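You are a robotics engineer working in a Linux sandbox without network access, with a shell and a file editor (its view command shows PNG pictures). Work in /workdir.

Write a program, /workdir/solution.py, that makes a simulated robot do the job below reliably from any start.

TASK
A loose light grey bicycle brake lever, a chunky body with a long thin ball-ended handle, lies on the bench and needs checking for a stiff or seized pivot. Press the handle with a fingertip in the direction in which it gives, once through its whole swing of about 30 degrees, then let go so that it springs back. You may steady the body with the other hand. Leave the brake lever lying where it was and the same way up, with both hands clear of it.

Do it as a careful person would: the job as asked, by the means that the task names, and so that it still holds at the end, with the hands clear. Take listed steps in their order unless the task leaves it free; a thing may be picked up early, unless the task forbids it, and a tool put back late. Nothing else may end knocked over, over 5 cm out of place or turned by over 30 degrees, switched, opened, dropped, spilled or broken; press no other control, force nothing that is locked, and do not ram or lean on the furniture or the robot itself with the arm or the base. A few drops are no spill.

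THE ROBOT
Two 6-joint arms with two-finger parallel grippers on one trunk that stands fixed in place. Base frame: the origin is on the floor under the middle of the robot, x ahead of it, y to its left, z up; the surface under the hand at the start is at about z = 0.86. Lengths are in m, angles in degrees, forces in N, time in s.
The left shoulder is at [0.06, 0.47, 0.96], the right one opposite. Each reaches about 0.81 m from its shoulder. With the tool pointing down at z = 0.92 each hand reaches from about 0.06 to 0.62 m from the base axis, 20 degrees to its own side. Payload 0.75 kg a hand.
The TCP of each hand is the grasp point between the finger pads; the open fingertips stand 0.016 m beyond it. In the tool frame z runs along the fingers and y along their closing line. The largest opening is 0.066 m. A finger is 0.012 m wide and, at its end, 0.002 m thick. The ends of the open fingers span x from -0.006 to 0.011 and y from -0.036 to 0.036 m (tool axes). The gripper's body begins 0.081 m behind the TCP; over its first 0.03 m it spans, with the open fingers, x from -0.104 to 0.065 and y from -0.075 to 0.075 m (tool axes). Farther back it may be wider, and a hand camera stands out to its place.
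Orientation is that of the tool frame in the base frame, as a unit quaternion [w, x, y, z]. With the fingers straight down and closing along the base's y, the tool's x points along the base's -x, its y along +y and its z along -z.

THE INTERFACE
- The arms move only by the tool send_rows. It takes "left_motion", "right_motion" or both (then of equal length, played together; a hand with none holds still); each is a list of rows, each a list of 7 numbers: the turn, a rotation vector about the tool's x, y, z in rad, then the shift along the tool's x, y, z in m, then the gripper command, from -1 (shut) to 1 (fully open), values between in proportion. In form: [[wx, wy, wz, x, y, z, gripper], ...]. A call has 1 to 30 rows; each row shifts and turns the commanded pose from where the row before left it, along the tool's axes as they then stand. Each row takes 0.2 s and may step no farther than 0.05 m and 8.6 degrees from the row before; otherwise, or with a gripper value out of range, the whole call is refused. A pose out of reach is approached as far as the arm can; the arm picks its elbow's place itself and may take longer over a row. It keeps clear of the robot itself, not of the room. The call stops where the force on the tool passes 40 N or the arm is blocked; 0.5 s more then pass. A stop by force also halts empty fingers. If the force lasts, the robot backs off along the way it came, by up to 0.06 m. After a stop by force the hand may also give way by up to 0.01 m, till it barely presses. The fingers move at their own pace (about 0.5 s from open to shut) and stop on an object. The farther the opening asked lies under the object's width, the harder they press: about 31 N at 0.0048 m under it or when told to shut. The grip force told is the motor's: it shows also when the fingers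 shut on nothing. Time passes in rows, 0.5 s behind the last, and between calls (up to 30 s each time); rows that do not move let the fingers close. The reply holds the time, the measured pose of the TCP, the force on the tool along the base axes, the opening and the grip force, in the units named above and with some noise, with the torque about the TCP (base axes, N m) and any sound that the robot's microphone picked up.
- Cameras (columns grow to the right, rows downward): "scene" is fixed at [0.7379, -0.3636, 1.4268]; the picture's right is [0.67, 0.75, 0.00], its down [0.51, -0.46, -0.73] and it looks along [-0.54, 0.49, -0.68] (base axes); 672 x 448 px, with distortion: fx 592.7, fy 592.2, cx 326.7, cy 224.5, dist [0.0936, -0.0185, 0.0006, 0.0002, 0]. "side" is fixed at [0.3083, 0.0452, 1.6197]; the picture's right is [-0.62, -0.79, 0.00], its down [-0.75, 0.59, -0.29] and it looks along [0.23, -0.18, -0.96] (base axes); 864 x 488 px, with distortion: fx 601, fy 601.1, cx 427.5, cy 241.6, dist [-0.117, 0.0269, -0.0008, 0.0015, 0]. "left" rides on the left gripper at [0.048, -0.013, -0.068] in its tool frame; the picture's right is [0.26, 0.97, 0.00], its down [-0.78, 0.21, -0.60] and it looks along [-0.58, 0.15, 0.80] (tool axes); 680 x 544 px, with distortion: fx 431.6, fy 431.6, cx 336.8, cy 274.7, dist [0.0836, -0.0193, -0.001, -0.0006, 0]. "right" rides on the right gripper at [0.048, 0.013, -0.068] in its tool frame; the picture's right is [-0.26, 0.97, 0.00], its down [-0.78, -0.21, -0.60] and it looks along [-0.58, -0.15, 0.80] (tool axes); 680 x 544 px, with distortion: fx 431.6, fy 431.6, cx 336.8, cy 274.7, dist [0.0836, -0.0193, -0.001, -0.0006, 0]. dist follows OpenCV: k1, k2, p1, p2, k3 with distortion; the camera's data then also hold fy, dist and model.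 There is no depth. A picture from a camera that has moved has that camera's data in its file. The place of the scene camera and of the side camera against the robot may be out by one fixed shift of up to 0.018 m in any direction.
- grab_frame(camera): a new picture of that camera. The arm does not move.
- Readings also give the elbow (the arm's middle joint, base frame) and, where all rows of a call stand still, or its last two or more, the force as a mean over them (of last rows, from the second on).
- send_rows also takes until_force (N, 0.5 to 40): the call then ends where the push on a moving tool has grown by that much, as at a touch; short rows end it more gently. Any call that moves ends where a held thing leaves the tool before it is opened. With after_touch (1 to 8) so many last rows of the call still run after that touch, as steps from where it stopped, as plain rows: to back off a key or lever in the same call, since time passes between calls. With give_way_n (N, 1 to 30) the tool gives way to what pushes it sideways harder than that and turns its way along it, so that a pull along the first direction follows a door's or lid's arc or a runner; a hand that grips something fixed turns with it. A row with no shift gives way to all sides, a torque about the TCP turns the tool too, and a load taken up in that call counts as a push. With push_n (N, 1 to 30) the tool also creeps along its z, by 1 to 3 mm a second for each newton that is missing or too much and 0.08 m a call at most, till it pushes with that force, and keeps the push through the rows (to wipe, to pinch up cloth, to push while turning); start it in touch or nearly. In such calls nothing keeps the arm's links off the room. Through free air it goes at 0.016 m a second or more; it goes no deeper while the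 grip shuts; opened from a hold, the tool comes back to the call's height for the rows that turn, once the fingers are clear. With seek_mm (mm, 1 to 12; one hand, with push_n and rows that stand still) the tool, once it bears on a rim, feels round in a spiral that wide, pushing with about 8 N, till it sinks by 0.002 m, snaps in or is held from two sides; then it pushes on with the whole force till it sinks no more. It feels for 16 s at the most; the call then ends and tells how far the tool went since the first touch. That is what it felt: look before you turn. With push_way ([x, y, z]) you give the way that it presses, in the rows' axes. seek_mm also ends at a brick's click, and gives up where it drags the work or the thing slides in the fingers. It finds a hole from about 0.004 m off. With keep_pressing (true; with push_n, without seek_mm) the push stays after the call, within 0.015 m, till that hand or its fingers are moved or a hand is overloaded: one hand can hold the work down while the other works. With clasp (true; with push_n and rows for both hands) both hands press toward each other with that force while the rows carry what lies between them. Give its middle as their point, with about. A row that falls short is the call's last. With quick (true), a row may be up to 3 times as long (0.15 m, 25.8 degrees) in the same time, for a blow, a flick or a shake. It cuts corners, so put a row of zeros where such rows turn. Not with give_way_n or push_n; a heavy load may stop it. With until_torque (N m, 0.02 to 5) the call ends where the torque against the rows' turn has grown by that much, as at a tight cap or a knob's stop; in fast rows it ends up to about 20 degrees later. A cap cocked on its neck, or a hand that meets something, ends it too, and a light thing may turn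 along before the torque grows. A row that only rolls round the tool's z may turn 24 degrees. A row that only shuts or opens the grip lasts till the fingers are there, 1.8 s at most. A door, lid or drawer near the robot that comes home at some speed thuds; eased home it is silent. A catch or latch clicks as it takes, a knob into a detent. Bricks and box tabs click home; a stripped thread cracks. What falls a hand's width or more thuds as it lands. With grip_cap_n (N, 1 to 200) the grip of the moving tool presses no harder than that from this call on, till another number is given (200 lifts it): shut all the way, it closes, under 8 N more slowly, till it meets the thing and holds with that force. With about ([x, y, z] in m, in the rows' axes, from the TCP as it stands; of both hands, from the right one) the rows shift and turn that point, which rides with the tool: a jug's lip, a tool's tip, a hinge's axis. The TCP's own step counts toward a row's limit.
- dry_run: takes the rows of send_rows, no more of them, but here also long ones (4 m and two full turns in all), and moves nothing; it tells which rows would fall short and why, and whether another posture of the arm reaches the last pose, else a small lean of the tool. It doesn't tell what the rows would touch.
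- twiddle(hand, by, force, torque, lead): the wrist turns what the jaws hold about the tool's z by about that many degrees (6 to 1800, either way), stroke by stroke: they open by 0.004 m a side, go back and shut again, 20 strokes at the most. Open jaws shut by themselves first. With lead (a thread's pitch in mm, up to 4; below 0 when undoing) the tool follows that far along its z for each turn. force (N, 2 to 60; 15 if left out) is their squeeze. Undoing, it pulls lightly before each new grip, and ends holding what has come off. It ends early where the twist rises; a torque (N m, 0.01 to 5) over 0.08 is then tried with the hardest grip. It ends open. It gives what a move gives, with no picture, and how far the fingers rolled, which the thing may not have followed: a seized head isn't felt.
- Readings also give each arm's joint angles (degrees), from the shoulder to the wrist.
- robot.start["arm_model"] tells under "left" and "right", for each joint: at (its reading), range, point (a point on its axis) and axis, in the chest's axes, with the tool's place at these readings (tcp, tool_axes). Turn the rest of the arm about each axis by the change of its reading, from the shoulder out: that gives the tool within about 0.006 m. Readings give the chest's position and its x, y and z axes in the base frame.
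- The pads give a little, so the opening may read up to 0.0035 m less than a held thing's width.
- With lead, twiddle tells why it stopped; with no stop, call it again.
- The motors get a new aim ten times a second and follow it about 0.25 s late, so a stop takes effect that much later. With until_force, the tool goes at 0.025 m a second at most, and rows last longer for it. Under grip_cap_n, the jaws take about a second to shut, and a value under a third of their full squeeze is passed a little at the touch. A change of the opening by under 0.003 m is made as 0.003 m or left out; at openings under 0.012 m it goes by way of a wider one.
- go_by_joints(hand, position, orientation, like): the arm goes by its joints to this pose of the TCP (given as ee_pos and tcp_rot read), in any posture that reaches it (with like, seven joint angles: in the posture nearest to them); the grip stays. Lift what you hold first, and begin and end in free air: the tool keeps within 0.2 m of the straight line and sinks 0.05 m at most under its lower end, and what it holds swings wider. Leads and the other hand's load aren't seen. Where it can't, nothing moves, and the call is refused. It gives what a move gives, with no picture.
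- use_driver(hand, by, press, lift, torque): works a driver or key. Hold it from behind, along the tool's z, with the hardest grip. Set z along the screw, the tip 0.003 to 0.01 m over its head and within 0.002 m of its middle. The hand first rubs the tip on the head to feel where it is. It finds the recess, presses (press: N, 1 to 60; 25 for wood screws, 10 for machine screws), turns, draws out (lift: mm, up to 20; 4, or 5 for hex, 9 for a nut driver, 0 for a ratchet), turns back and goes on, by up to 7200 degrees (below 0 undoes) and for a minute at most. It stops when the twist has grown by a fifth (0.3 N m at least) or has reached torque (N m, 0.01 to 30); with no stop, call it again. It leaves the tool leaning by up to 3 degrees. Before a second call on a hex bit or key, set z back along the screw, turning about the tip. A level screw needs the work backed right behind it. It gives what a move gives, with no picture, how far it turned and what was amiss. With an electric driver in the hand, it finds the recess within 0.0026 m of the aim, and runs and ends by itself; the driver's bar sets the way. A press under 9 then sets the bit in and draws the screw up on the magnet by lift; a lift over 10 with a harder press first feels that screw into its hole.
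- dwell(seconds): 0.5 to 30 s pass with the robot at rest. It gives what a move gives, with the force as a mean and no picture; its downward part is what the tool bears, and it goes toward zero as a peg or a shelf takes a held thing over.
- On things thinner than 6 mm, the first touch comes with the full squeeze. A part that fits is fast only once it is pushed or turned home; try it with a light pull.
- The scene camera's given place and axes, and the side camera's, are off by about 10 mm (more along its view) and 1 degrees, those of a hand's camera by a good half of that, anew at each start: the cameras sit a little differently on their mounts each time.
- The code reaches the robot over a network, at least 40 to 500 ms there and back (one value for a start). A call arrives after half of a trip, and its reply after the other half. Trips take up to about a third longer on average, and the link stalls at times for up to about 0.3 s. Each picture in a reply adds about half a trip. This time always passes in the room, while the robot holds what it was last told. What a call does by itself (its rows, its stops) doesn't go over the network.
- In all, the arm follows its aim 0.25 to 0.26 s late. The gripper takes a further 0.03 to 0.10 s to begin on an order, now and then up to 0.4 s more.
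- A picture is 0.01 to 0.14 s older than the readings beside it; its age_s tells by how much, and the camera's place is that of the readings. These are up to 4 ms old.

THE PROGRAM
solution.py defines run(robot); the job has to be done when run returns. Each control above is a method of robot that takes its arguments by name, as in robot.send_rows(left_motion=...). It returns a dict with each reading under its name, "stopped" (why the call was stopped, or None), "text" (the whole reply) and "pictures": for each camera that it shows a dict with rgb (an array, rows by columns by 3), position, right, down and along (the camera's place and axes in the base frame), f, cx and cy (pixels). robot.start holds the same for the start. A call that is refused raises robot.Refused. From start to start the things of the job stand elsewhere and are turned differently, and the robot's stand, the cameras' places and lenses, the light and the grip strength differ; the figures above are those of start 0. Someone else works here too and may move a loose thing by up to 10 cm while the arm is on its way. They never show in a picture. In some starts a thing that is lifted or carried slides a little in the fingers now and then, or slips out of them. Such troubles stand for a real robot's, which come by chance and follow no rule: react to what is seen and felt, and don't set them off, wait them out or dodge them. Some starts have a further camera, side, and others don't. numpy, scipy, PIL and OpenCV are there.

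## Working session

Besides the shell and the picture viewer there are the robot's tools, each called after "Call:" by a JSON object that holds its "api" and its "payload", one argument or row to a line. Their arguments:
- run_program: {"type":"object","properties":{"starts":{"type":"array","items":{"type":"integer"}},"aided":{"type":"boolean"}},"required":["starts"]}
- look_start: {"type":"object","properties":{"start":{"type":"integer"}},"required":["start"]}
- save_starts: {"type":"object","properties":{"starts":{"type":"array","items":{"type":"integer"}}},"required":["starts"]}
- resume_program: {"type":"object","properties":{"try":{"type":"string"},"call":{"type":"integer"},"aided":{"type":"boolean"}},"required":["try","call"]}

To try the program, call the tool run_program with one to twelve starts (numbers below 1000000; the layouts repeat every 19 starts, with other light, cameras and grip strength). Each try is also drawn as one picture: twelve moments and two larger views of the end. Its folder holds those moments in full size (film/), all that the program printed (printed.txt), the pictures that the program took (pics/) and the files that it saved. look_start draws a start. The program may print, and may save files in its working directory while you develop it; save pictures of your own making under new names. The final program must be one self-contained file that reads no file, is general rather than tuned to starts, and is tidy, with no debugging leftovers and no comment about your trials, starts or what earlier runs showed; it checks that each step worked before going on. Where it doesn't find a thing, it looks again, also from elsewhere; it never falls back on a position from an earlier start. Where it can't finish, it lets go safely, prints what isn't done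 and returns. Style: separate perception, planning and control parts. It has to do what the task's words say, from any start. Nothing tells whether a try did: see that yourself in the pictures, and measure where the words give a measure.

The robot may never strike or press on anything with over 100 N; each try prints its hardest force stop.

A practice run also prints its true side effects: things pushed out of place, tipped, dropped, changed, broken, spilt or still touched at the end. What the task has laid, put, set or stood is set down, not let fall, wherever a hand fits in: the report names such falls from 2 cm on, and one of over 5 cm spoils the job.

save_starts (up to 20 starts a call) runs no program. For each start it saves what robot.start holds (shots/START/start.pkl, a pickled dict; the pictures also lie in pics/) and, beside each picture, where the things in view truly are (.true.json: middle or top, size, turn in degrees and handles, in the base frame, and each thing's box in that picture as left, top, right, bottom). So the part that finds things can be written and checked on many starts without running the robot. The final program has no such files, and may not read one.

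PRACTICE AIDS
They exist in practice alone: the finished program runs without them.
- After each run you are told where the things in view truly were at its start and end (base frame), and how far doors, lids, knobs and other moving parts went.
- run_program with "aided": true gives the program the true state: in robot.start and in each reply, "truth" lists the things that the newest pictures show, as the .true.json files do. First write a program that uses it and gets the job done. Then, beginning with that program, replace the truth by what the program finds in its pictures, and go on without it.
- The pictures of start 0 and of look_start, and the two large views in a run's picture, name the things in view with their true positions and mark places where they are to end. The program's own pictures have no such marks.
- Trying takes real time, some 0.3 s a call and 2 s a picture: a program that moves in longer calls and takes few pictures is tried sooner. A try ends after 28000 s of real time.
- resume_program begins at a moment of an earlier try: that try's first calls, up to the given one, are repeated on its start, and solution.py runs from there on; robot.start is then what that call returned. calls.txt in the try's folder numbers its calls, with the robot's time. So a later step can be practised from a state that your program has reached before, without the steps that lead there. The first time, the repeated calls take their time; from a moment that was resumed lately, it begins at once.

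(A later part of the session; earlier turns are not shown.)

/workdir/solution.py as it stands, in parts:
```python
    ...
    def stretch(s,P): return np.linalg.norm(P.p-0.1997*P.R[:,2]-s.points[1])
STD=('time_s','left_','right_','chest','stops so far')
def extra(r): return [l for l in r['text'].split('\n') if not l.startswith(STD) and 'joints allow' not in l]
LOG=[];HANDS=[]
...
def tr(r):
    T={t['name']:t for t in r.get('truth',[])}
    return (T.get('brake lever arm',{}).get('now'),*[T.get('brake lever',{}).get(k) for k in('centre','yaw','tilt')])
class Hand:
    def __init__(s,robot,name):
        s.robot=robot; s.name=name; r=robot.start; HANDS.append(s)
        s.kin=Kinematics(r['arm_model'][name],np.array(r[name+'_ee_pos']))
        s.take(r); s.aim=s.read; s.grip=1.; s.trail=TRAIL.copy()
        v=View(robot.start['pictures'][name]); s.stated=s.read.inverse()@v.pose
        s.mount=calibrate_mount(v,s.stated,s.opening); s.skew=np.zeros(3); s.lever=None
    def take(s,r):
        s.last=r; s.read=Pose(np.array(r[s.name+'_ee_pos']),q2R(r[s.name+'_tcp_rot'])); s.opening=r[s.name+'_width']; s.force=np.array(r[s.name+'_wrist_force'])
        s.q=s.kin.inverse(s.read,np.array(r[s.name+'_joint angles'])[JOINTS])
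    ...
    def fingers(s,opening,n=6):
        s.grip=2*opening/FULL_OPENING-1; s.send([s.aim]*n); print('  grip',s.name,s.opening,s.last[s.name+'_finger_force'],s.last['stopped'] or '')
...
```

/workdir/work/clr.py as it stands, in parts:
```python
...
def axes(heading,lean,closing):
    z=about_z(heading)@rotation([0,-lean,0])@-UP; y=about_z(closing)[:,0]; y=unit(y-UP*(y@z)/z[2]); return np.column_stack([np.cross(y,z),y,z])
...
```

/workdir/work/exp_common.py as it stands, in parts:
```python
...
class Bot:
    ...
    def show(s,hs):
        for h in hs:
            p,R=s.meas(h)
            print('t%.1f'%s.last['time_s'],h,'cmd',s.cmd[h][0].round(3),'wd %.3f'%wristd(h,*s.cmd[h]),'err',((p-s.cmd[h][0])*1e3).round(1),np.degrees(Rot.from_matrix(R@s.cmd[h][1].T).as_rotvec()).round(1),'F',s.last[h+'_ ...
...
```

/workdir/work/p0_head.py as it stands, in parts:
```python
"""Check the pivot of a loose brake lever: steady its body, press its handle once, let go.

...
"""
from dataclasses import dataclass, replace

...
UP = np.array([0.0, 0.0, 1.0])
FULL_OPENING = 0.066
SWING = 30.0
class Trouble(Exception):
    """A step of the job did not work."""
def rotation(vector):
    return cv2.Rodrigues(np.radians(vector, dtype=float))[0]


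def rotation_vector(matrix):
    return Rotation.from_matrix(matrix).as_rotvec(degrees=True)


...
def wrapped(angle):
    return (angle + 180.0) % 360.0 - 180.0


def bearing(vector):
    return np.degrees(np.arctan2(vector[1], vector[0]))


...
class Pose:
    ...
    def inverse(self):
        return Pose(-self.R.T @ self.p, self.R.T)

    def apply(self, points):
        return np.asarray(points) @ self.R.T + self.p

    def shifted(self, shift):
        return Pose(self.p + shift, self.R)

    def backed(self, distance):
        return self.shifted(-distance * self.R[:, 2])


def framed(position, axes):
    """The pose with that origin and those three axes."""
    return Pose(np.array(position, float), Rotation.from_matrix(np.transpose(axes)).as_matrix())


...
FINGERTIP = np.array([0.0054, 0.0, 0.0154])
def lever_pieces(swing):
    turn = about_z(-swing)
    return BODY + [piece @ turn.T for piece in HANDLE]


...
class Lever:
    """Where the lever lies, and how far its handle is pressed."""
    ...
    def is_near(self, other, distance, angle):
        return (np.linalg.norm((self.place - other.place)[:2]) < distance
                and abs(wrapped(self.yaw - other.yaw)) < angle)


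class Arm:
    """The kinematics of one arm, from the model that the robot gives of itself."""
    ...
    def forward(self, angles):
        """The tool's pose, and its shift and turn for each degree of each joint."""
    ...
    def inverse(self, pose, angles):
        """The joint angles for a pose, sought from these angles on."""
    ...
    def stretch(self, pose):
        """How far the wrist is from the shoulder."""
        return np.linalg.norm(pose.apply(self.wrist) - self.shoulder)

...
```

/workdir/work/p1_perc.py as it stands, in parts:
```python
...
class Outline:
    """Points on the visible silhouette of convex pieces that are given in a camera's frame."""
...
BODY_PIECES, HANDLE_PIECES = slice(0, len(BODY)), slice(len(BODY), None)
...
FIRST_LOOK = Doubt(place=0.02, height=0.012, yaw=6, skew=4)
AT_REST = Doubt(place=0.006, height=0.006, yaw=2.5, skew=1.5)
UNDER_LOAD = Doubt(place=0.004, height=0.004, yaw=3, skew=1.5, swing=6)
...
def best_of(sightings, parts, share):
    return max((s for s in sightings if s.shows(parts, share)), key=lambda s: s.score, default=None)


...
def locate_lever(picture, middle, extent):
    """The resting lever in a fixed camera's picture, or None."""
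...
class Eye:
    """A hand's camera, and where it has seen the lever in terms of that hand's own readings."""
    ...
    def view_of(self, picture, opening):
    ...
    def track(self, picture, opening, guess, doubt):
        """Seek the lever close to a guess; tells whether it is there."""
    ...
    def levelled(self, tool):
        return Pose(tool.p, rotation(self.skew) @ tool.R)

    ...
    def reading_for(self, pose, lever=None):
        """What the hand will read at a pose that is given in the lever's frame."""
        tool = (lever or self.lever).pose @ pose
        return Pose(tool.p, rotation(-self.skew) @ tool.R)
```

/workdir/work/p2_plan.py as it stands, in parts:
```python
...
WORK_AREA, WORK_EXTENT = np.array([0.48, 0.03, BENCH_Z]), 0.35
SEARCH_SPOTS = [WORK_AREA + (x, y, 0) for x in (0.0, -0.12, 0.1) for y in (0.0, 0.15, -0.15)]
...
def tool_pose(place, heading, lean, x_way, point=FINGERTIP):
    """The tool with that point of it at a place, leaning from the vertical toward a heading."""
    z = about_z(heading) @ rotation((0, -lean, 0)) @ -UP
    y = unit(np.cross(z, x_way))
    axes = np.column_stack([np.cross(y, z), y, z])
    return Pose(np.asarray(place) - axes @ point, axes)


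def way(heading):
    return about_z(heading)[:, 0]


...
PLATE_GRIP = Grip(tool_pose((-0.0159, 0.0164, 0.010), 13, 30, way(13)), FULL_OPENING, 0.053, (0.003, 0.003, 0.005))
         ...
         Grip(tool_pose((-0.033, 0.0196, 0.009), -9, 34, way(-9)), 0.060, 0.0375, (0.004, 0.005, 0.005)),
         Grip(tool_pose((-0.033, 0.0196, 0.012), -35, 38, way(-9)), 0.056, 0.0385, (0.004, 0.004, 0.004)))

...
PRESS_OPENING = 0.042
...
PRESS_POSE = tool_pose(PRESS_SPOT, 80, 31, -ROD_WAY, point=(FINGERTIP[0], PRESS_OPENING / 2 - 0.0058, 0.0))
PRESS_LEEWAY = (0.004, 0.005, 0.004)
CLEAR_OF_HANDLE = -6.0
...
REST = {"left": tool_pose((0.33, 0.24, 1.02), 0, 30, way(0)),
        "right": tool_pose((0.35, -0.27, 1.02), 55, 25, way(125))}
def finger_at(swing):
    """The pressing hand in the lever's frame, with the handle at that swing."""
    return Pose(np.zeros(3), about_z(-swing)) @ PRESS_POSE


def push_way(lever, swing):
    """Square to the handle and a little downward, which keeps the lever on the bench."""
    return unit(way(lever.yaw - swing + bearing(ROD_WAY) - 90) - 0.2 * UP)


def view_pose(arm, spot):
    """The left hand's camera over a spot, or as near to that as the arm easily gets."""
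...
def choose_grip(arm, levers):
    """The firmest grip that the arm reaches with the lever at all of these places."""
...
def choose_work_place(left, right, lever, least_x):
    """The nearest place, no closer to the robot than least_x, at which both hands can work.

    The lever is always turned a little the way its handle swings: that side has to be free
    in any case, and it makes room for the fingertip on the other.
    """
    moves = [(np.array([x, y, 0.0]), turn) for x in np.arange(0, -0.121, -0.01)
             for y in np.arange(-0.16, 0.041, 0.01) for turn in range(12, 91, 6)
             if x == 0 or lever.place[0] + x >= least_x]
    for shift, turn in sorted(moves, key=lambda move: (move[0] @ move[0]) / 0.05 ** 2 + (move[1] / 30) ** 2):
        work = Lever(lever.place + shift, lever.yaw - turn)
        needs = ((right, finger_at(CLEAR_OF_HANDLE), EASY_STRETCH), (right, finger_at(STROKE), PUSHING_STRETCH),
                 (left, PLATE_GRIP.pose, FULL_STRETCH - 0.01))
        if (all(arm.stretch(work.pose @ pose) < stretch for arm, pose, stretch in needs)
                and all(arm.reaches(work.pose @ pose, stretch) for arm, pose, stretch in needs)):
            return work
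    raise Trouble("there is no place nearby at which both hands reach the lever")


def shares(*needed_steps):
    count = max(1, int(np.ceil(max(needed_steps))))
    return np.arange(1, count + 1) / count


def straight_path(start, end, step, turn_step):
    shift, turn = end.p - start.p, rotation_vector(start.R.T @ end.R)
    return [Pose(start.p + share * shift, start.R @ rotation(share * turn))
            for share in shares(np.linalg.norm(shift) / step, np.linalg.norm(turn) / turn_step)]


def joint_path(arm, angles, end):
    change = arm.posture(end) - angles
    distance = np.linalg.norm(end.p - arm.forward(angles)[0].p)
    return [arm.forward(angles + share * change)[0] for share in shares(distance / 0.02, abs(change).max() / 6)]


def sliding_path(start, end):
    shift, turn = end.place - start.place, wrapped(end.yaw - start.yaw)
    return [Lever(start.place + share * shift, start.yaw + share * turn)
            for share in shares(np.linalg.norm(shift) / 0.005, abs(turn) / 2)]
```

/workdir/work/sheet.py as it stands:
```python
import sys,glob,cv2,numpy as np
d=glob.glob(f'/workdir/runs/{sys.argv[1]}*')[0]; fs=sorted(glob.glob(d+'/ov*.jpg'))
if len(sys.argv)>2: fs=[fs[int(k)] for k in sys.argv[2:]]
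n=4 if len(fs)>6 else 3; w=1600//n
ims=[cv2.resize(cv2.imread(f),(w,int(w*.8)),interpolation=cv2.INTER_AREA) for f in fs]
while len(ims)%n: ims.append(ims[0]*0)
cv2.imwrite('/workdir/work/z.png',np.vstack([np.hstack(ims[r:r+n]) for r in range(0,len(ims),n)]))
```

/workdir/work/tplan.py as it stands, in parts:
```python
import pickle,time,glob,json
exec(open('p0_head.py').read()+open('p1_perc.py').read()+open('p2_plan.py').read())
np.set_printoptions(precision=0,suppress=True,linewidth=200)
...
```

```bash
cd /workdir/work
python3 - <<'E'
s=open('p2_plan.py').read()
s=s.replace("for x in np.arange(0, -0.121, -0.01)\n             for y in np.arange(-0.16, 0.041, 0.01)","for x in np.arange(0, -0.181, -0.01)\n             for y in np.arange(-0.2, 0.101, 0.01)")
s=s.replace("tool_pose((-0.033, 0.0196, 0.012), -35, 38, way(-9)), 0.056,","tool_pose((-0.033, 0.0196, 0.013), -32, 38, way(-9)), 0.054,")
open('p2_plan.py','w').write(s)
E
cat > p3_ctrl.py <<'E'
# ----------------------------------------------------------------------------
# Control
# ----------------------------------------------------------------------------

# The joints are soft and have friction. TRAIL is how far each comes to rest from its command
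# after its angle has risen and after it has fallen; STIFFNESS is in N m for each degree.
TRAIL = np.array([(-0.15, -0.65, -0.6, -0.15, 0.0, -0.1), (0.2, 1.8, 0.5, 0.3, 0.45, 0.25)])
TRAIL_SPREAD = np.array([0.4, 0.7, 0.7, 0.4, 0.5, 0.4])
STIFFNESS = np.array([2.9, 4.0, 2.5, 0.7, 0.7, 0.3])
NO_FORCE = np.zeros(3)


class Link:
    """The robot with its latest readings and the poses that its hands were last told."""

    def __init__(self, robot):
        self.robot, self.reply = robot, robot.start
        self.aims = self.poses()
        self.grips = {name: 1.0 for name in self.aims}

    def poses(self):
        return {name: Pose(np.array(self.reply[f"{name}_ee_pos"]),
                           Rotation.from_quat(np.roll(self.reply[f"{name}_tcp_rot"], -1)).as_matrix())
                for name in ("left", "right")}

    def picture(self, camera):
        return self.robot.grab_frame(camera=camera)["pictures"][camera]

    def send(self, name, aims):
        """Lead one hand's command through these poses; tells whether it got to the end unstopped."""
        poses = [self.aims[name]]
        for aim in aims:
            poses += straight_path(poses[-1], aim, 0.04, 8)
        for first in range(0, len(poses) - 1, 30):
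            part = poses[first:first + 31]
            steps = [before.inverse() @ after for before, after in zip(part, part[1:])]
            rows = [[*np.radians(rotation_vector(step.R)).tolist(), *step.p.tolist(), self.grips[name]]
                    for step in steps]
            self.reply = self.robot.send_rows(**{f"{name}_motion": rows})
            if self.reply["stopped"]:
                self.aims = self.poses()
                return False
            self.aims[name] = part[-1]
        return True


class Hand:
    """One arm, steered by its readings and its own camera."""

    def __init__(self, link, name, parts):
        start = link.robot.start
        self.link, self.name = link, name
        self.arm = Arm(start["arm_model"][name], framed(start["chest position"], start["chest axes"]))
        self.eye = Eye(start["pictures"][name], self.pose, parts)
        self.trail, self.strain = TRAIL.copy(), np.zeros(6)

    @property
    def pose(self):
        return self.link.poses()[self.name]

    @property
    def opening(self):
        return self.link.reply[f"{self.name}_width"]

    @property
    def angles(self):
        return self.arm.inverse(self.pose, np.array(self.link.reply[f"{self.name}_joint angles"])[Arm.JOINTS])

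    @property
    def on_lever(self):
        return self.eye.on_lever(self.pose)

    def play(self):
        """How far friction and weight hold each joint from its command."""
        angles = self.angles
        return angles - self.arm.inverse(self.link.aims[self.name], angles) + self.strain

    def compliance(self, direction):
        """How far the tool yields along a direction for each newton."""
        levers = direction @ self.arm.forward(self.angles)[1][:3]
        return levers @ (np.degrees(levers) / STIFFNESS)

    def follow(self, path, force=NO_FORCE, learn=False):
        """Move along a path, pushing with that force; the command leads by what the joints trail."""
        angles = anchor = self.angles
        play = np.clip(self.play(), TRAIL[0] - TRAIL_SPREAD, TRAIL[1] + TRAIL_SPREAD)
        trend, aims, strain = np.zeros(6), [], self.strain
        for pose, share in zip(path, shares(len(path))):
            angles = self.arm.inverse(pose, angles)
            moved = abs(angles - anchor) > 0.1
            trend, anchor = np.where(moved, angles - anchor, trend), np.where(moved, angles, anchor)
            play = np.select([trend > 0, trend < 0], self.trail, play)
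            needed = np.degrees(force @ self.arm.forward(angles)[1][:3]) / STIFFNESS
            self.strain = strain + share * (needed - strain)
            aims.append(self.arm.forward(angles - play + self.strain)[0])
        if not self.link.send(self.name, aims + aims[-1:]):
            self.strain = np.zeros(6)
            return False
        if learn:
            found = np.clip(self.play(), TRAIL - TRAIL_SPREAD, TRAIL + TRAIL_SPREAD)
            self.trail = np.where([trend > 0, trend < 0], found, self.trail)
        return True

    def move(self, goal, step=0.01, force=NO_FORCE, learn=False):
        return self.follow(straight_path(self.pose, goal, step, 5), force, learn)

    def travel(self, goal):
        """A long move through free air."""
        for _ in range(2):
            if self.follow(joint_path(self.arm, self.angles, goal)):
                break
        if np.linalg.norm(self.pose.p - goal.p) > 0.04:
            raise Trouble(f"the {self.name} arm was held up on its way")

    def set_fingers(self, opening, rows=5):
        self.link.grips[self.name] = 2 * opening / FULL_OPENING - 1
        self.link.send(self.name, [self.link.aims[self.name]] * rows)

    def search(self, spot):
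        return self.eye.search(self.link.picture(self.name), self.opening, spot)

    def look(self, doubt, guess=None):
        if not self.eye.track(self.link.picture(self.name), self.opening, guess or self.eye.lever, doubt):
            raise Trouble(f"the {self.name} hand's camera lost sight of the lever")
        return self.eye.lever

    def steer(self, pose, leeway):
        """Go to a pose in the lever's frame, to within that leeway along the tool's axes."""
        for _ in range(3):
            self.move(self.eye.reading_for(pose), learn=True)
            self.look(AT_REST)
            miss = max(abs(pose.inverse().apply(self.on_lever.p)) / leeway)
            if miss < 1:
                return
        if miss > 2:
            raise Trouble(f"the {self.name} hand did not get to its place at the lever")

    def close_in(self, pose, leeway):
        """From further back along the fingers, come to a pose in the lever's frame."""
        self.steer(pose.backed(0.025), np.multiply(leeway, (1, 1, 2)))
        self.steer(pose, leeway)


E
cat > p4_job.py <<'E'
# ----------------------------------------------------------------------------
# The job
# ----------------------------------------------------------------------------

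STANDOFF = 0.065
MOST_SLIDE_TOWARD_EDGE = 0.08
STEADYING_FORCE, SLIDING_FORCE, MOST_PRESSING_FORCE = 6.0, 1.5, 30.0


class Stroke:
    """The right fingertip at the handle, while the left hand holds the body and watches the swing."""

    def __init__(self, left, right):
        self.left, self.right = left, right
        self.left_start, self.right_start = left.look(UNDER_LOAD), right.eye.lever
        self.force = 0.0

    @property
    def swing(self):
        return self.left.eye.lever.swing

    @property
    def lever(self):
        """The lever in terms of the right hand's readings; it moves as the left arm yields."""
        now = self.left.eye.lever
        return Lever(self.right_start.place + (now.place - self.left_start.place) * (1, 1, 0),
                     self.right_start.yaw + now.yaw - self.left_start.yaw)

    @property
    def finger(self):
        """The swing that the fingertip's place stands for."""
        return wrapped(bearing(PRESS_POSE.p) - bearing(self.lever.pose.inverse().apply(self.right.pose.p)))

    def advance(self, angle):
        """Carry the fingertip round the pivot by that angle; tells whether the arm went unstopped."""
        start, lever = self.finger, self.lever
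        path = [self.right.eye.reading_for(finger_at(start + share * angle), lever)
                for share in shares(abs(angle) / (1.5 if angle > 0 else 4))]
        direction = push_way(lever, start + angle)
        if angle < 0:
            self.force *= max(start + angle, 0) / max(start, 1)
        unstopped = self.right.follow(path, self.force * direction)
        if angle > 0 and unstopped:
            short = (path[-1].p - self.right.pose.p) @ direction
            self.force = np.clip(self.force + short / self.right.compliance(direction), 0, MOST_PRESSING_FORCE)
        return unstopped

    def watch(self):
        """Look at the handle, which is expected where the fingertip has brought it."""
        expected = np.clip(self.finger, 0, SWING)
        self.left.look(UNDER_LOAD, replace(self.left.eye.lever, swing=(self.swing + 2 * expected) / 3))

    def press(self):
        """Press till the handle is at its stop."""
        for _ in range(16):
            before = self.swing
            unstopped = self.advance(np.clip(1.5 * (SWING - before) + 1.5, 3, 8) - min(self.finger, 0))
            self.watch()
            stalled = self.swing - before < 0.5
            if self.swing > SWING - 0.3 or (stalled and self.swing > SWING - 2):
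                return
            if self.finger - self.swing > 8:
                raise Trouble(f"the fingertip came off the handle at {before:.0f} degrees")
            if stalled and (not unstopped or self.force >= MOST_PRESSING_FORCE):
                break
        raise Trouble(f"the handle gave only {self.swing:.0f} degrees; its pivot seems stiff or seized")

    def let_go(self):
        """Draw the fingertip back till the spring has brought the handle home."""
        for _ in range(6):
            if self.finger < CLEAR_OF_HANDLE / 2:
                break
            self.advance(max(CLEAR_OF_HANDLE - self.finger, -18))
            with suppress(Trouble):
                self.watch()


class Job:
    def __init__(self, robot):
        self.link = Link(robot)
        self.left = Hand(self.link, "left", (BODY_PIECES, HANDLE_PIECES))
        self.right = Hand(self.link, "right", (HANDLE_PIECES,))
        self.first_seen = self.home = self.work = self.grip = None
        self.moved = False
        self.near_lever = set()

    def overview(self):
        """The lever as a fixed camera sees it, or None."""
        for camera in ("scene", "side"):
            if camera in self.link.robot.start["pictures"]:
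                lever = locate_lever(self.link.picture(camera), WORK_AREA, WORK_EXTENT)
                if lever:
                    return lever
        return None

    def likely_spots(self):
        if self.left.eye.lever:
            yield self.left.eye.lever.place
        for _ in range(2):
            lever = self.overview()
            if lever:
                self.first_seen = self.first_seen or lever
                yield lever.place
            self.left.travel(REST["left"])
        yield from SEARCH_SPOTS

    def find(self):
        """Look for the lever with the left hand's camera, from wherever it may show."""
        for spot in self.likely_spots():
            self.left.travel(view_pose(self.left.arm, spot))
            if self.left.search(spot):
                self.first_seen = self.first_seen or self.left.eye.lever
                return self.left.eye.lever
        raise Trouble("the brake lever was not found")

    def back_off(self, hand):
        """Draw a hand back from the lever along its fingers."""
        if hand is self.left and self.grip:
            hand.set_fingers(self.grip.opening)
            self.grip = None
        if hand in self.near_lever:
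            goal = hand.pose.backed(STANDOFF)
            if hand.move(goal) or hand.move(goal):
                self.near_lever.remove(hand)

    def take(self, grip):
        """Close the left hand on the body."""
        left = self.left
        left.set_fingers(grip.opening, rows=1)
        left.move(left.eye.reading_for(grip.pose.backed(STANDOFF)), step=0.015)
        left.look(AT_REST)
        self.near_lever.add(left)
        left.close_in(grip.pose, grip.leeway)
        if not self.moved and not (self.home and self.home.is_near(left.eye.lever, 0.02, 15)):
            self.home = left.eye.lever
        self.grip = grip
        left.set_fingers(0, rows=7)
        left.look(AT_REST)
        if abs(left.opening - grip.width) > 0.006 or np.linalg.norm(left.on_lever.p - grip.pose.p) > 0.012:
            raise Trouble("the left hand did not get a good hold of the body")

    def hold(self, choose):
        """Hold the body by the grip that choose gives for the lever as it lies, looking again if need be."""
        for tries_left in (3, 2, 1, 0):
            try:
                grip = choose(self.left.eye.lever)
                if self.grip is not grip:
                    self.back_off(self.left)
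                    self.take(grip)
                return
            except Trouble:
                self.back_off(self.left)
                if not tries_left:
                    raise
                self.find()

    def slide(self, goal, distance, angle):
        """Slide the held lever over the bench."""
        left = self.left
        self.moved = True
        for _ in range(3):
            held, start = left.on_lever, left.eye.lever
            path = sliding_path(start, replace(goal, place=np.append(goal.place[:2], self.home.place[2])))
            left.follow([left.eye.reading_for(held, lever) for lever in path], -SLIDING_FORCE * UP)
            carried = left.eye.levelled(left.pose) @ held.inverse()
            if left.look(AT_REST, Lever(carried.p, bearing(carried.R[:, 0]))).is_near(goal, distance, angle):
                return True
        return False

    def steady_body(self):
        """Bring the lever to where both hands can work, and hold it down there."""
        def first_grip(lever):
            least_x = self.first_seen.place[0] - MOST_SLIDE_TOWARD_EDGE
            self.work = choose_work_place(self.left.arm, self.right.arm, lever, least_x)
            return choose_grip(self.left.arm, (lever, self.work))

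        self.right.travel(REST["right"])
        self.find()
        self.hold(first_grip)
        if not self.slide(self.work, 0.01, 3):
            raise Trouble("the lever could not be slid within reach of both hands")
        self.hold(lambda lever: PLATE_GRIP)
        self.left.move(self.left.pose.shifted(-0.003 * UP), force=-STEADYING_FORCE * UP)
        self.left.look(AT_REST)

    def set_fingertip(self):
        """Put the right hand's far fingertip behind the handle."""
        right, pose = self.right, finger_at(CLEAR_OF_HANDLE)
        right.set_fingers(PRESS_OPENING, rows=1)
        for tries_left in (2, 1, 0):
            right.eye.lever, right.eye.skew = self.left.eye.lever, np.zeros(3)
            try:
                right.travel(right.eye.reading_for(pose.backed(STANDOFF + 0.015 * (2 - tries_left))))
                right.look(FIRST_LOOK)
                self.near_lever.add(right)
                return right.close_in(pose, PRESS_LEEWAY)
            except Trouble:
                self.back_off(right)
                if not tries_left:
                    raise

    def press_handle(self):
        self.set_fingertip()
        stroke = Stroke(self.left, self.right)
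        try:
            stroke.press()
            print(f"The handle gave {stroke.swing:.0f} degrees.")
        finally:
            stroke.let_go()
            self.back_off(self.right)
        if self.left.look(UNDER_LOAD).swing > 2.5:
            raise Trouble(f"the handle sprang back only to {stroke.swing:.0f} degrees; its pivot seems stiff")
        print("The handle sprang back.")

    def put_back(self):
        if not self.moved:
            return
        left = self.left
        self.withdraw(self.right)
        for _ in range(3):
            self.hold(lambda lever: choose_grip(left.arm, (lever, self.home)))
            self.slide(self.home, 0.004, 2)
            self.back_off(left)
            if left.look(AT_REST).is_near(self.home, 0.012, 5):
                return
        raise Trouble("the lever does not lie quite where it was")

    def withdraw(self, hand):
        self.back_off(hand)
        if np.linalg.norm(hand.pose.p - REST[hand.name].p) > 0.04:
            hand.travel(REST[hand.name])


def run(robot):
    job = Job(robot)

    def attempt(what, step, *arguments):
        try:
            step(*arguments)
        except (Trouble, robot.Refused) as trouble:
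            print(f"Not done: {what}: {trouble}")
            return False
        return True

    if attempt("checking the handle", job.steady_body):
        attempt("checking the handle", job.press_handle)
    attempt("putting the lever back", job.put_back)
    for hand in (job.right, job.left):
        attempt(f"taking the {hand.name} hand clear", job.withdraw, hand)
E
sed -i 's/^from dataclasses import dataclass, replace/from contextlib import suppress\nfrom dataclasses import dataclass, replace/' p0_head.py
cat > dbg.py <<'E'


# ---------------- debug ----------------
import pickle as _pk, sys as _sys
np.set_printoptions(precision=1, suppress=True, linewidth=220)
_LOG=[]; _N=[0]; _TR=[None]; _OUT=[]
def _p(*a):
    _OUT.append(' '.join(str(x) for x in a)); open('log.txt','w').write('\n'.join(_OUT)+'\n')
def _tr(r):
    T={t['name']:t for t in r.get('truth',[])}
    if not T: return ''
    return (T.get('brake lever arm',{}).get('now'),*[T.get('brake lever',{}).get(k) for k in('centre','yaw','tilt')])
_STD=('time_s','left_','right_','chest','stops so far')
def _extra(r): return [l for l in r['text'].split('\n') if l and not l.startswith(_STD) and 'joints allow' not in l and not l.startswith('truth')]
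def _who(k=2):
    f=_sys._getframe(k); n=[]
    while f and f.f_code.co_name!='attempt': n.append(f.f_code.co_name); f=f.f_back
    return '<'.join(x for x in n if not x.startswith('_'))[:34]
_follow=Hand.follow
def _f(s,path,force=NO_FORCE,learn=False):
    q0=s.angles; ok=_follow(s,path,force,learn); r=s.link.reply; G=path[-1]
    o='left' if s.name=='right' else 'right'
    _LOG.append(dict(n=s.name,q0=q0,q=s.angles,play=s.play(),strain=s.strain,J=s.arm.forward(s.angles)[1],F=r[s.name+'_wrist_force'],M=r[s.name+'_moment'],ok=ok,who=_who(),wd=s.arm.stretch(s.pose),force=force)); _pk.dump(_LOG,open('log.pkl','wb'))
    _p(f"t{r['time_s']:.0f} {s.name[0]} {_who()} err {(s.pose.p-G.p)*1e3} {np.linalg.norm(rotation_vector(s.pose.R@G.R.T)):.1f} play {s.play()} wd {s.arm.stretch(s.pose):.3f} F {np.round(r[s.name+'_wrist_force'])} ff {np.linalg.norm(force):.1f} w {s.opening*1e3:.1f}",(f"oF {np.round(r[o+'_wrist_force'])} {r[o+'_moment']} {r[o+'_width']}" if 'advance' in _who() else ''),r['stopped'] or '',_extra(r) or '')
    return ok
Hand.follow=_f
_sf=Hand.set_fingers
def _g(s,opening,rows=5):
    _sf(s,opening,rows); r=s.link.reply
    if rows>1: _p(f"   fingers {s.name[0]} {s.opening*1e3:.1f} {r[s.name+'_finger_force']}",r['stopped'] or '',_extra(r) or '')
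Hand.set_fingers=_g
def _pic(s,camera):
    r=s.robot.grab_frame(camera=camera); _TR[0]=_tr(r); return r['pictures'][camera]
Link.picture=_pic
_vo=Eye.view_of
def _v(s,picture,opening):
    v,c=_vo(s,picture,opening); s._last=(picture,v,c); return v,c
Eye.view_of=_v
_acc=Eye.accept
def _a(s,sightings):
    ok=_acc(s,sightings); picture,v,(tool,mount)=s._last
    g=best_of(sightings,s.parts,0.6) or max(sightings,key=lambda x:x.score,default=None)
    name='l' if len(s.parts)==2 else 'r'
    im=np.ascontiguousarray(picture['rgb'][...,::-1])
    if g:
        cam=Pose(tool.p,rotation(g.skew)@tool.R)
        _p(f"     look{_N[0]} {name} {'' if ok else 'FAILED'} x{len(sightings)} {g.lever.place*1e3} yaw {g.lever.yaw:.1f} sw {g.lever.swing:.1f} skew {g.skew[:2]} q {g.fit.share(BODY_PIECES):.2f} {g.fit.share(HANDLE_PIECES):.2f} n{g.fit.matched.sum():.0f} mq {s.mount_quality:.2f} tip {(g.lever.pose.inverse()@cam).apply(FINGERTIP)*1e3} T {_TR[0]}")
        for p in Outline(v,[((cam@mount).inverse()@g.lever.pose).apply(q) for q in lever_pieces(g.lever.swing)]).pixels: cv2.circle(im,tuple(int(a) for a in np.round(p*16)),12,(0,255,0) if ok else (0,0,255),-1,16,4)
    cv2.putText(im,f'{_N[0]} {name} {_who()}',(5,25),0,.7,(0,255,255),2); cv2.imwrite(f'ov{_N[0]:02d}.jpg',im); _N[0]+=1
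    return ok
Eye.accept=_a
_ov=Job.overview
def _o(s):
    l=_ov(s); _p('overview',l and (l.place*1e3,round(l.yaw,1)),_TR[0]); return l
Job.overview=_o
_cw=choose_work_place
def choose_work_place(a,b,lever,x):
    w=_cw(a,b,lever,x); _p('work',(w.place-lever.place)*1e3,w.yaw-lever.yaw); return w
_ti=Trouble.__init__
def _t(s,*a): _p('TROUBLE',*a); print('trouble:',*a); _ti(s,*a)
Trouble.__init__=_t
_adv=Stroke.watch
def _w(s):
    _adv(s); _p(f'        finger {s.finger:.1f} swing {s.swing:.1f} force {s.force:.1f}')
Stroke.watch=_w
E
cat > mk.sh <<'E'
#!/bin/bash
cd /workdir/work
cat p0_head.py p1_perc.py p2_plan.py p3_ctrl.py p4_job.py > lib.py
if [ "$1" = final ]; then cp lib.py ../solution.py; else cat lib.py dbg.py > ../solution.py; fi
python3 -c "import ast;ast.parse(open('/workdir/solution.py').read())" && python3 -m pyflakes lib.py 2>/dev/null; wc -l lib.py
E
chmod +x mk.sh; ./mk.sh; python3 tplan.py | cut -c1-90
python3 - <<'E'
import pickle,time
from lib import *
np.set_printoptions(precision=1,suppress=True)
for s in range(19):
    d=pickle.load(open(f'../shots/{s}/start.pkl','rb'))
    class R: start=d
    j=Job(R); out=[]
    for h in (j.left,j.right):
        h.eye.view_of(d['pictures'][h.name],h.opening); out.append(round(h.eye.mount_quality,2))
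    t=time.time(); l=locate_lever(d['pictures']['scene'],WORK_AREA,WORK_EXTENT)
    print(s,out,l and (l.place*1e3,round(l.yaw,1)),'%.1f'%(time.time()-t))
E
```

```text
1054 lib.py
[  56.  -14.  116.  -28.   63. -115.] 0.3700338607923121 [ 27. -16. 116.  14.  59.  75.] 0
(0.48, 0) shift [0. 0.] turn -18.0 grip 1 wd home 0.532 work 0.559 R 0.549 0.444 [  57.   
(0.38, 0.05) shift [0. 0.] turn -12.0 grip 0 wd home 0.500 work 0.477 R 0.514 0.419 [ 65. 
(0.48, 0.05) shift [-20. -20.] turn -18.0 grip 0 wd home 0.548 work 0.523 R 0.547 0.450 [ 
(0.38, 0) shift [0. 0.] turn -12.0 grip 0 wd home 0.546 work 0.522 R 0.485 0.382 [ 67.  38
(0.53, 0.15) shift [-80. -70.] turn -24.0 grip 0 wd home 0.502 work 0.469 R 0.550 0.478 [ 
(0.38, 0.1) shift [0. 0.] turn -12.0 grip 0 wd home 0.456 work 0.434 R 0.546 0.458 [ 62.  
(0.53, 0.1) shift [-40. -50.] turn -30.0 grip 0 wd home 0.538 work 0.510 R 0.546 0.480 [  
(0.43, 0.05) shift [  0. -10.] turn -12.0 grip 0 wd home 0.522 work 0.509 R 0.547 0.442 [ 
(0.48, 0.15) shift [-30. -70.] turn -24.0 grip 0 wd home 0.469 work 0.469 R 0.550 0.478 [ 
(0.53, 0) shift [-20.  10.] turn -30.0 grip 1 wd home 0.559 work 0.553 R 0.542 0.464 [  51
(0.53, -0.1) the lever is out of the left hand's reach
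(0.53, 0.25) shift [ -80. -170.] turn -24.0 grip 0 wd home 0.439 work 0.469 R 0.550 0.478 
(0.45, -0.07) shift [-20.  30.] turn -24.0 grip 2 wd home 0.537 work 0.559 R 0.468 0.378 [
(0.6, 0.2) shift [ -80. -180.] turn -36.0 grip 0 wd home 0.523 work 0.548 R 0.539 0.478 [ 
(0.3, 0.1) shift [0. 0.] turn -12.0 grip 0 wd home 0.427 work 0.403 R 0.492 0.421 [ 72.  1
[107.9 -48.3  39.5]
[ 90.5 -80.9  18.4]
[[-81.7  36.9   8. ]
 [ 35.6  68.9  45.6]
 [ 12.5  44.6 -77.1]] 61.86694109006501 29.72721673936162
[array([ -8.4, -16. ,  10. ]), array([-23.4,  48.8,  10. ])] [38.8 64.8 38.8 64.8]
[array([-37.7, -10.3,   9. ]), array([-28.3,  49.5,   9. ])] [27.7 52.6 27.7 52.6]
[array([-37.1,  -6.2,  21. ]), array([-28.9,  45.4,   5. ])] [22.4 46.  37.  60.6]
0 [np.float64(0.97), np.float64(0.99)] (array([485.6,  -8.6, 860. ]), np.float64(-0.2)) 1.2
1 [np.float64(0.9), np.float64(0.82)] (array([380.3,  28.8, 860. ]), np.float64(-0.7)) 1.2
2 [np.float64(1.0), np.float64(0.75)] (array([490.8,  13.8, 860. ]), np.float64(1.1)) 1.2
3 [np.float64(1.0), np.float64(1.0)] (array([463.5,  45.6, 860. ]), np.float64(0.0)) 1.2
4 [0.5, np.float64(0.79)] (array([371.2, -25. , 860. ]), np.float64(-0.0)) 1.2
5 [np.float64(1.0), np.float64(1.0)] (array([522.1, 149.1, 860. ]), np.float64(0.6)) 1.3
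6 [np.float64(0.99), np.float64(0.94)] (array([484.8,  19.8, 860. ]), np.float64(-0.7)) 1.3
7 [np.float64(0.97), np.float64(0.95)] (array([376. , 111.5, 860. ]), np.float64(-0.4)) 1.3
8 [np.float64(0.98), np.float64(0.95)] (array([530.4,  82.7, 860. ]), np.float64(0.1)) 1.3
9 [np.float64(0.72), np.float64(1.0)] (array([524.9, 134.8, 860. ]), np.float64(0.5)) 1.3
10 [np.float64(0.98), np.float64(0.82)] (array([488.6,  28.5, 860. ]), np.float64(2.0)) 1.3
11 [np.float64(0.95), np.float64(0.79)] (array([469.8, -20.4, 860. ]), np.float64(0.1)) 1.3
12 [np.float64(0.99), np.float64(1.0)] (array([529.1,  77.3, 860. ]), np.float64(0.3)) 1.2
13 [np.float64(1.0), np.float64(1.0)] (array([472.8,  43.8, 860. ]), np.float64(-0.5)) 1.2
14 [np.float64(0.88), np.float64(1.0)] (array([442.9,  34.8, 860. ]), np.float64(0.0)) 1.2
15 [np.float64(1.0), np.float64(1.0)] (array([468.6, 146.7, 860. ]), np.float64(-0.4)) 1.2
16 [np.float64(0.98), np.float64(1.0)] (array([527.3,  -3.3, 860. ]), np.float64(-2.1)) 1.3
17 [np.float64(0.97), np.float64(1.0)] (array([479.8,  20.8, 860. ]), np.float64(0.4)) 1.3
18 [np.float64(0.65), np.float64(0.93)] (array([410.4,  14.1, 860. ]), np.float64(-0.2)) 1.3
```

Call:
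{"api": "run_program", "payload": {
  "starts": [4],
  "aided": true
}}

```text
start 4: the program ran to its end; ended at 53 s after 32 calls; force stops 0; side effects: none; picture: runs/010_start4/film.png
truly, at the start (base frame, m): brake lever arm middle [0.449, -0.058, 0.903], turned to -0.0 degrees (shut 0.0, open 30.0); brake lever middle [0.38, 0.0, 0.882], turned -90.0 degrees; spanner middle [0.53, 0.17, 0.864], turned -96.0 degrees; hex key middle [0.61, 0.21, 0.862], turned -110.0 degrees; scooter wheel middle [0.61, -0.05, 0.885], turned 180.0 degrees; hub nut middle [0.67, 0.095, 0.944], turned 180.0 degrees; nut middle [0.59, 0.27, 0.864], turned -140.0 degrees; sanding block middle [0.54, -0.28, 0.875], turned -170.0 degrees; wheel hub middle [0.67, 0.095, 0.909], turned 180.0 degrees; nut middle [0.59, 0.305, 0.864], turned -160.0 degrees; nut middle [0.59, 0.34, 0.864], turned 180.0 degrees; cross screwdriver middle [0.51, 0.41, 0.875], turned -85.0 degrees; right bench drawer middle [0.424, -0.3, 0.723], slid to 0.0 (shut 0.0, open 0.34); grease tin middle [0.67, 0.31, 0.874], turned 180.0 degrees
truly, at the end (base frame, m): brake lever arm middle [0.471, -0.025, 0.908], turned to -0.0 degrees (shut 0.0, open 30.0); sanding block middle [0.54, -0.28, 0.875], turned -170.0 degrees; spanner middle [0.53, 0.17, 0.864], turned -96.0 degrees; brake lever middle [0.388, 0.007, 0.883], turned -71.0 degrees; cross screwdriver middle [0.51, 0.41, 0.875], turned -85.0 degrees; right bench drawer middle [0.424, -0.3, 0.723], slid to 0.0 (shut 0.0, open 0.34); nut middle [0.59, 0.27, 0.864], turned -140.0 degrees; nut middle [0.59, 0.305, 0.864], turned -160.0 degrees; hex key middle [0.61, 0.21, 0.862], turned -110.0 degrees; nut middle [0.59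, 0.34, 0.864], turned 180.0 degrees; short mudguard middle [0.34, -0.6, 0.886], turned -92.0 degrees; sponge middle [0.68, -0.29, 0.876]; scooter wheel middle [0.61, -0.05, 0.885], turned 180.0 degrees; hub nut middle [0.67, 0.095, 0.944], turned 180.0 degrees; grease tin middle [0.67, 0.31, 0.874], turned 180.0 degrees; wheel hub middle [0.67, 0.095, 0.909], turned 180.0 degrees
truly, parts that move: brake lever arm turns from 0 (shut) to 30 (open) degrees: -0 at the start, -0 to -0 on the way, -0 at the end; right bench drawer slides from 0 (shut) to 340 (open) mm: 0 at the start, 0 to 0 on the way, 0 at the end
trouble: the left hand's camera lost sight of the lever
trouble: the left hand's camera lost sight of the lever
trouble: the left hand's camera lost sight of the lever
trouble: the left hand's camera lost sight of the lever
Not done: checking the handle: the left hand's camera lost sight of the lever
```

```bash
cd /workdir/work; cat ../runs/010*/log.txt | cut -c1-230; python3 sheet.py 010
```

```text
t3 r travel<steady_body err [-1.2 -0.8  4.3] 1.0 play [ 0.2  0.8 -0.3 -0.1  0.2  0. ] wd 0.370 F [15.  7.  6.] ff 0.0 w 66.0   
overview (array([371.1, -24.6, 860. ]), np.float64(0.0)) (-0.0, [0.38, 0.0, 0.882], -90.0, 0)
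t13 l travel<find<steady_body err [-0.2  1.4  3.6] 0.7 play [-0.   1.2 -0.1 -0.5  0.3  0.6] wd 0.498 F [  6. -10.  -4.] ff 0.0 w 66.0   
     look0 l  x4 [390.1 -11.5 852.9] yaw 3.7 sw -0.0 skew [-0.7 -3.3] q 0.95 1.00 n284 mq 0.98 tip [-20.2  -9.6 136.7] T (-0.0, [0.38, 0.0, 0.882], -90.0, 0)
work [0. 0. 0.] -12.0
t18 l move<take<hold<steady_body err [-0.7 -1.   0.5] 0.4 play [ 0.  -0.7  0.6 -0.4 -0.2 -0.1] wd 0.562 F [-9. 23. -4.] ff 0.0 w 66.0   
     look1 l  x1 [385.4  -9.6 854.3] yaw 3.6 sw -0.0 skew [-1.1 -1.3] q 0.92 1.00 n214 mq 0.98 tip [-45.   6.  65.] T (-0.0, [0.38, 0.0, 0.882], -90.0, 0)
t19 l move<steer<close_in<take<hold<stea err [ 0.2  0.6 -0.7] 0.3 play [ 0.2 -0.7 -0.2  0.1  0.2 -0.1] wd 0.550 F [ 1. -6.  6.] ff 0.0 w 66.0   
     look2 l  x1 [387.5  -7.9 855.6] yaw 3.9 sw -0.0 skew [-0.  -1.8] q 0.91 1.00 n302 mq 0.98 tip [-30.4  13.3  30. ] T (-0.0, [0.38, 0.0, 0.882], -90.0, 0)
t21 l move<steer<close_in<take<hold<stea err [ 0.6 -0.8 -1.3] 0.3 play [ 0.3 -0.4 -0.6 -0.4  0.3  0.2] wd 0.546 F [ 1. -6.  6.] ff 0.0 w 66.0   
     look3 l  x1 [387.9  -8.3 855.9] yaw 3.7 sw -0.0 skew [ 1.  -2.4] q 0.88 0.95 n343 mq 0.98 tip [-16.4  16.9   8.7] T (-0.0, [0.38, 0.0, 0.882], -90.0, 0)
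   fingers l 37.8 29.7  
     look4 l FAILED x1 [392.3  -2.1 858. ] yaw 3.4 sw -0.0 skew [ 0.2 -3.6] q 0.30 0.08 n62 mq 0.98 tip [-21.   11.    4.7] T (-0.0, [0.388, 0.007, 0.883], -71.0, 3)
     look5 l FAILED x9 [394.5  -1.  856.5] yaw 6.4 sw -0.0 skew [ 0.7 -2.7] q 0.37 0.04 n69 mq 0.98 tip [-22.9  11.4   6. ] T (-0.0, [0.388, 0.007, 0.883], -71.0, 3)
TROUBLE the left hand's camera lost sight of the lever
   fingers l 65.7 0.1  
t28 l move<back_off<hold<steady_body err [0.1 0.3 0.8] 0.3 play [-0.1  1.5  0.9 -0.5 -0.3  0.4] wd 0.556 F [-1.  4. -8.] ff 0.0 w 65.7   
t30 l travel<find<hold<steady_body err [1.3 0.5 1.8] 0.3 play [ 0.2  1.7 -0.7 -0.   0.3  0.3] wd 0.495 F [  8. -21.   2.] ff 0.0 w 65.7   
     look6 l  x4 [399.7   2.  850.9] yaw 22.8 sw 0.0 skew [ 1.5 -1.2] q 0.95 0.99 n295 mq 0.98 tip [-13.5  -3.7 136.3] T (-0.0, [0.388, 0.007, 0.883], -71.0, 3)
work [-20.   0.   0.] -18.0
t34 l move<take<hold<steady_body err [ 0.2 -1.7  4.1] 0.4 play [-0.2 -0.5 -0.1 -0.2  0.3 -0.4] wd 0.536 F [-6. 22. -3.] ff 0.0 w 59.8   
     look7 l FAILED x1 [399.2   5.2 855. ] yaw 23.0 sw 0.0 skew [ 0.9 -0.4] q 0.98 0.00 n138 mq 0.98 tip [-71.   21.5  62.7] T (-0.0, [0.388, 0.007, 0.883], -71.0, 3)
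     look8 l FAILED x9 [399.2   5.2 855. ] yaw 23.1 sw 0.0 skew [ 1.  -0.4] q 0.98 0.00 n139 mq 0.98 tip [-71.   21.5  62.7] T (-0.0, [0.388, 0.007, 0.883], -71.0, 3)
TROUBLE the left hand's camera lost sight of the lever
t37 l travel<find<hold<steady_body err [-1.4  1.3  1.9] 0.6 play [ 0.4  1.5 -0.5 -0.3  0.8  0.7] wd 0.493 F [ 10. -19.   2.] ff 0.0 w 59.8   
     look9 l  x4 [399.6   4.2 851.8] yaw 22.5 sw 0.0 skew [ 3.1 -1.2] q 0.95 0.98 n309 mq 0.98 tip [ -1.6   1.4 134.7] T (-0.0, [0.388, 0.007, 0.883], -71.0, 3)
work [-20.   0.   0.] -18.0
t42 l move<take<hold<steady_body err [ 1.3 -0.5  3.5] 0.4 play [-0.3 -0.6  0.3 -0.4 -0.  -0.4] wd 0.529 F [-5. 21. -3.] ff 0.0 w 59.8   
     look10 l FAILED x1 [399.8   6.4 855.2] yaw 22.7 sw 0.0 skew [ 2.1 -0.5] q 0.99 0.00 n143 mq 0.98 tip [-69.6  23.2  63.1] T (-0.0, [0.388, 0.007, 0.883], -71.0, 3)
     look11 l FAILED x9 [399.8   6.5 855. ] yaw 22.7 sw 0.0 skew [ 2.1 -0.5] q 0.99 0.00 n144 mq 0.98 tip [-69.6  23.2  63.2] T (-0.0, [0.388, 0.007, 0.883], -71.0, 3)
TROUBLE the left hand's camera lost sight of the lever
t44 l travel<find<hold<steady_body err [-0.8  1.2  1.4] 0.4 play [ 0.3  1.5 -0.3 -0.4  0.3  0.6] wd 0.491 F [  9. -19.   2.] ff 0.0 w 59.8   
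     look12 l  x4 [400.3   5.5 852.6] yaw 22.3 sw 0.0 skew [ 3.6 -1.3] q 0.94 0.98 n316 mq 0.98 tip [ -1.3   2.1 133.8] T (-0.0, [0.388, 0.007, 0.883], -71.0, 3)
work [-20.   0.   0.] -18.0
t49 l move<take<hold<steady_body err [ 0.  -1.2  1.9] 0.4 play [-0.1 -0.5  0.3 -0.4 -0.1 -0.1] wd 0.526 F [-6. 20. -3.] ff 0.0 w 59.8   
     look13 l FAILED x1 [399.7   7.  855.9] yaw 22.4 sw 0.0 skew [ 2.7 -0.6] q 0.97 0.00 n140 mq 0.98 tip [-70.1  23.7  61.3] T (-0.0, [0.388, 0.007, 0.883], -71.0, 3)
     look14 l FAILED x9 [399.6   7.  855.8] yaw 22.5 sw 0.0 skew [ 2.7 -0.5] q 0.97 0.00 n141 mq 0.98 tip [-70.   23.7  61.4] T (-0.0, [0.388, 0.007, 0.883], -71.0, 3)
TROUBLE the left hand's camera lost sight of the lever
t53 l travel<withdraw err [-1.3  1.6  5.9] 1.1 play [ 0.   0.7 -0.6  0.2  0.4 -0. ] wd 0.370 F [  6. -13.   5.] ff 0.0 w 59.8   
```

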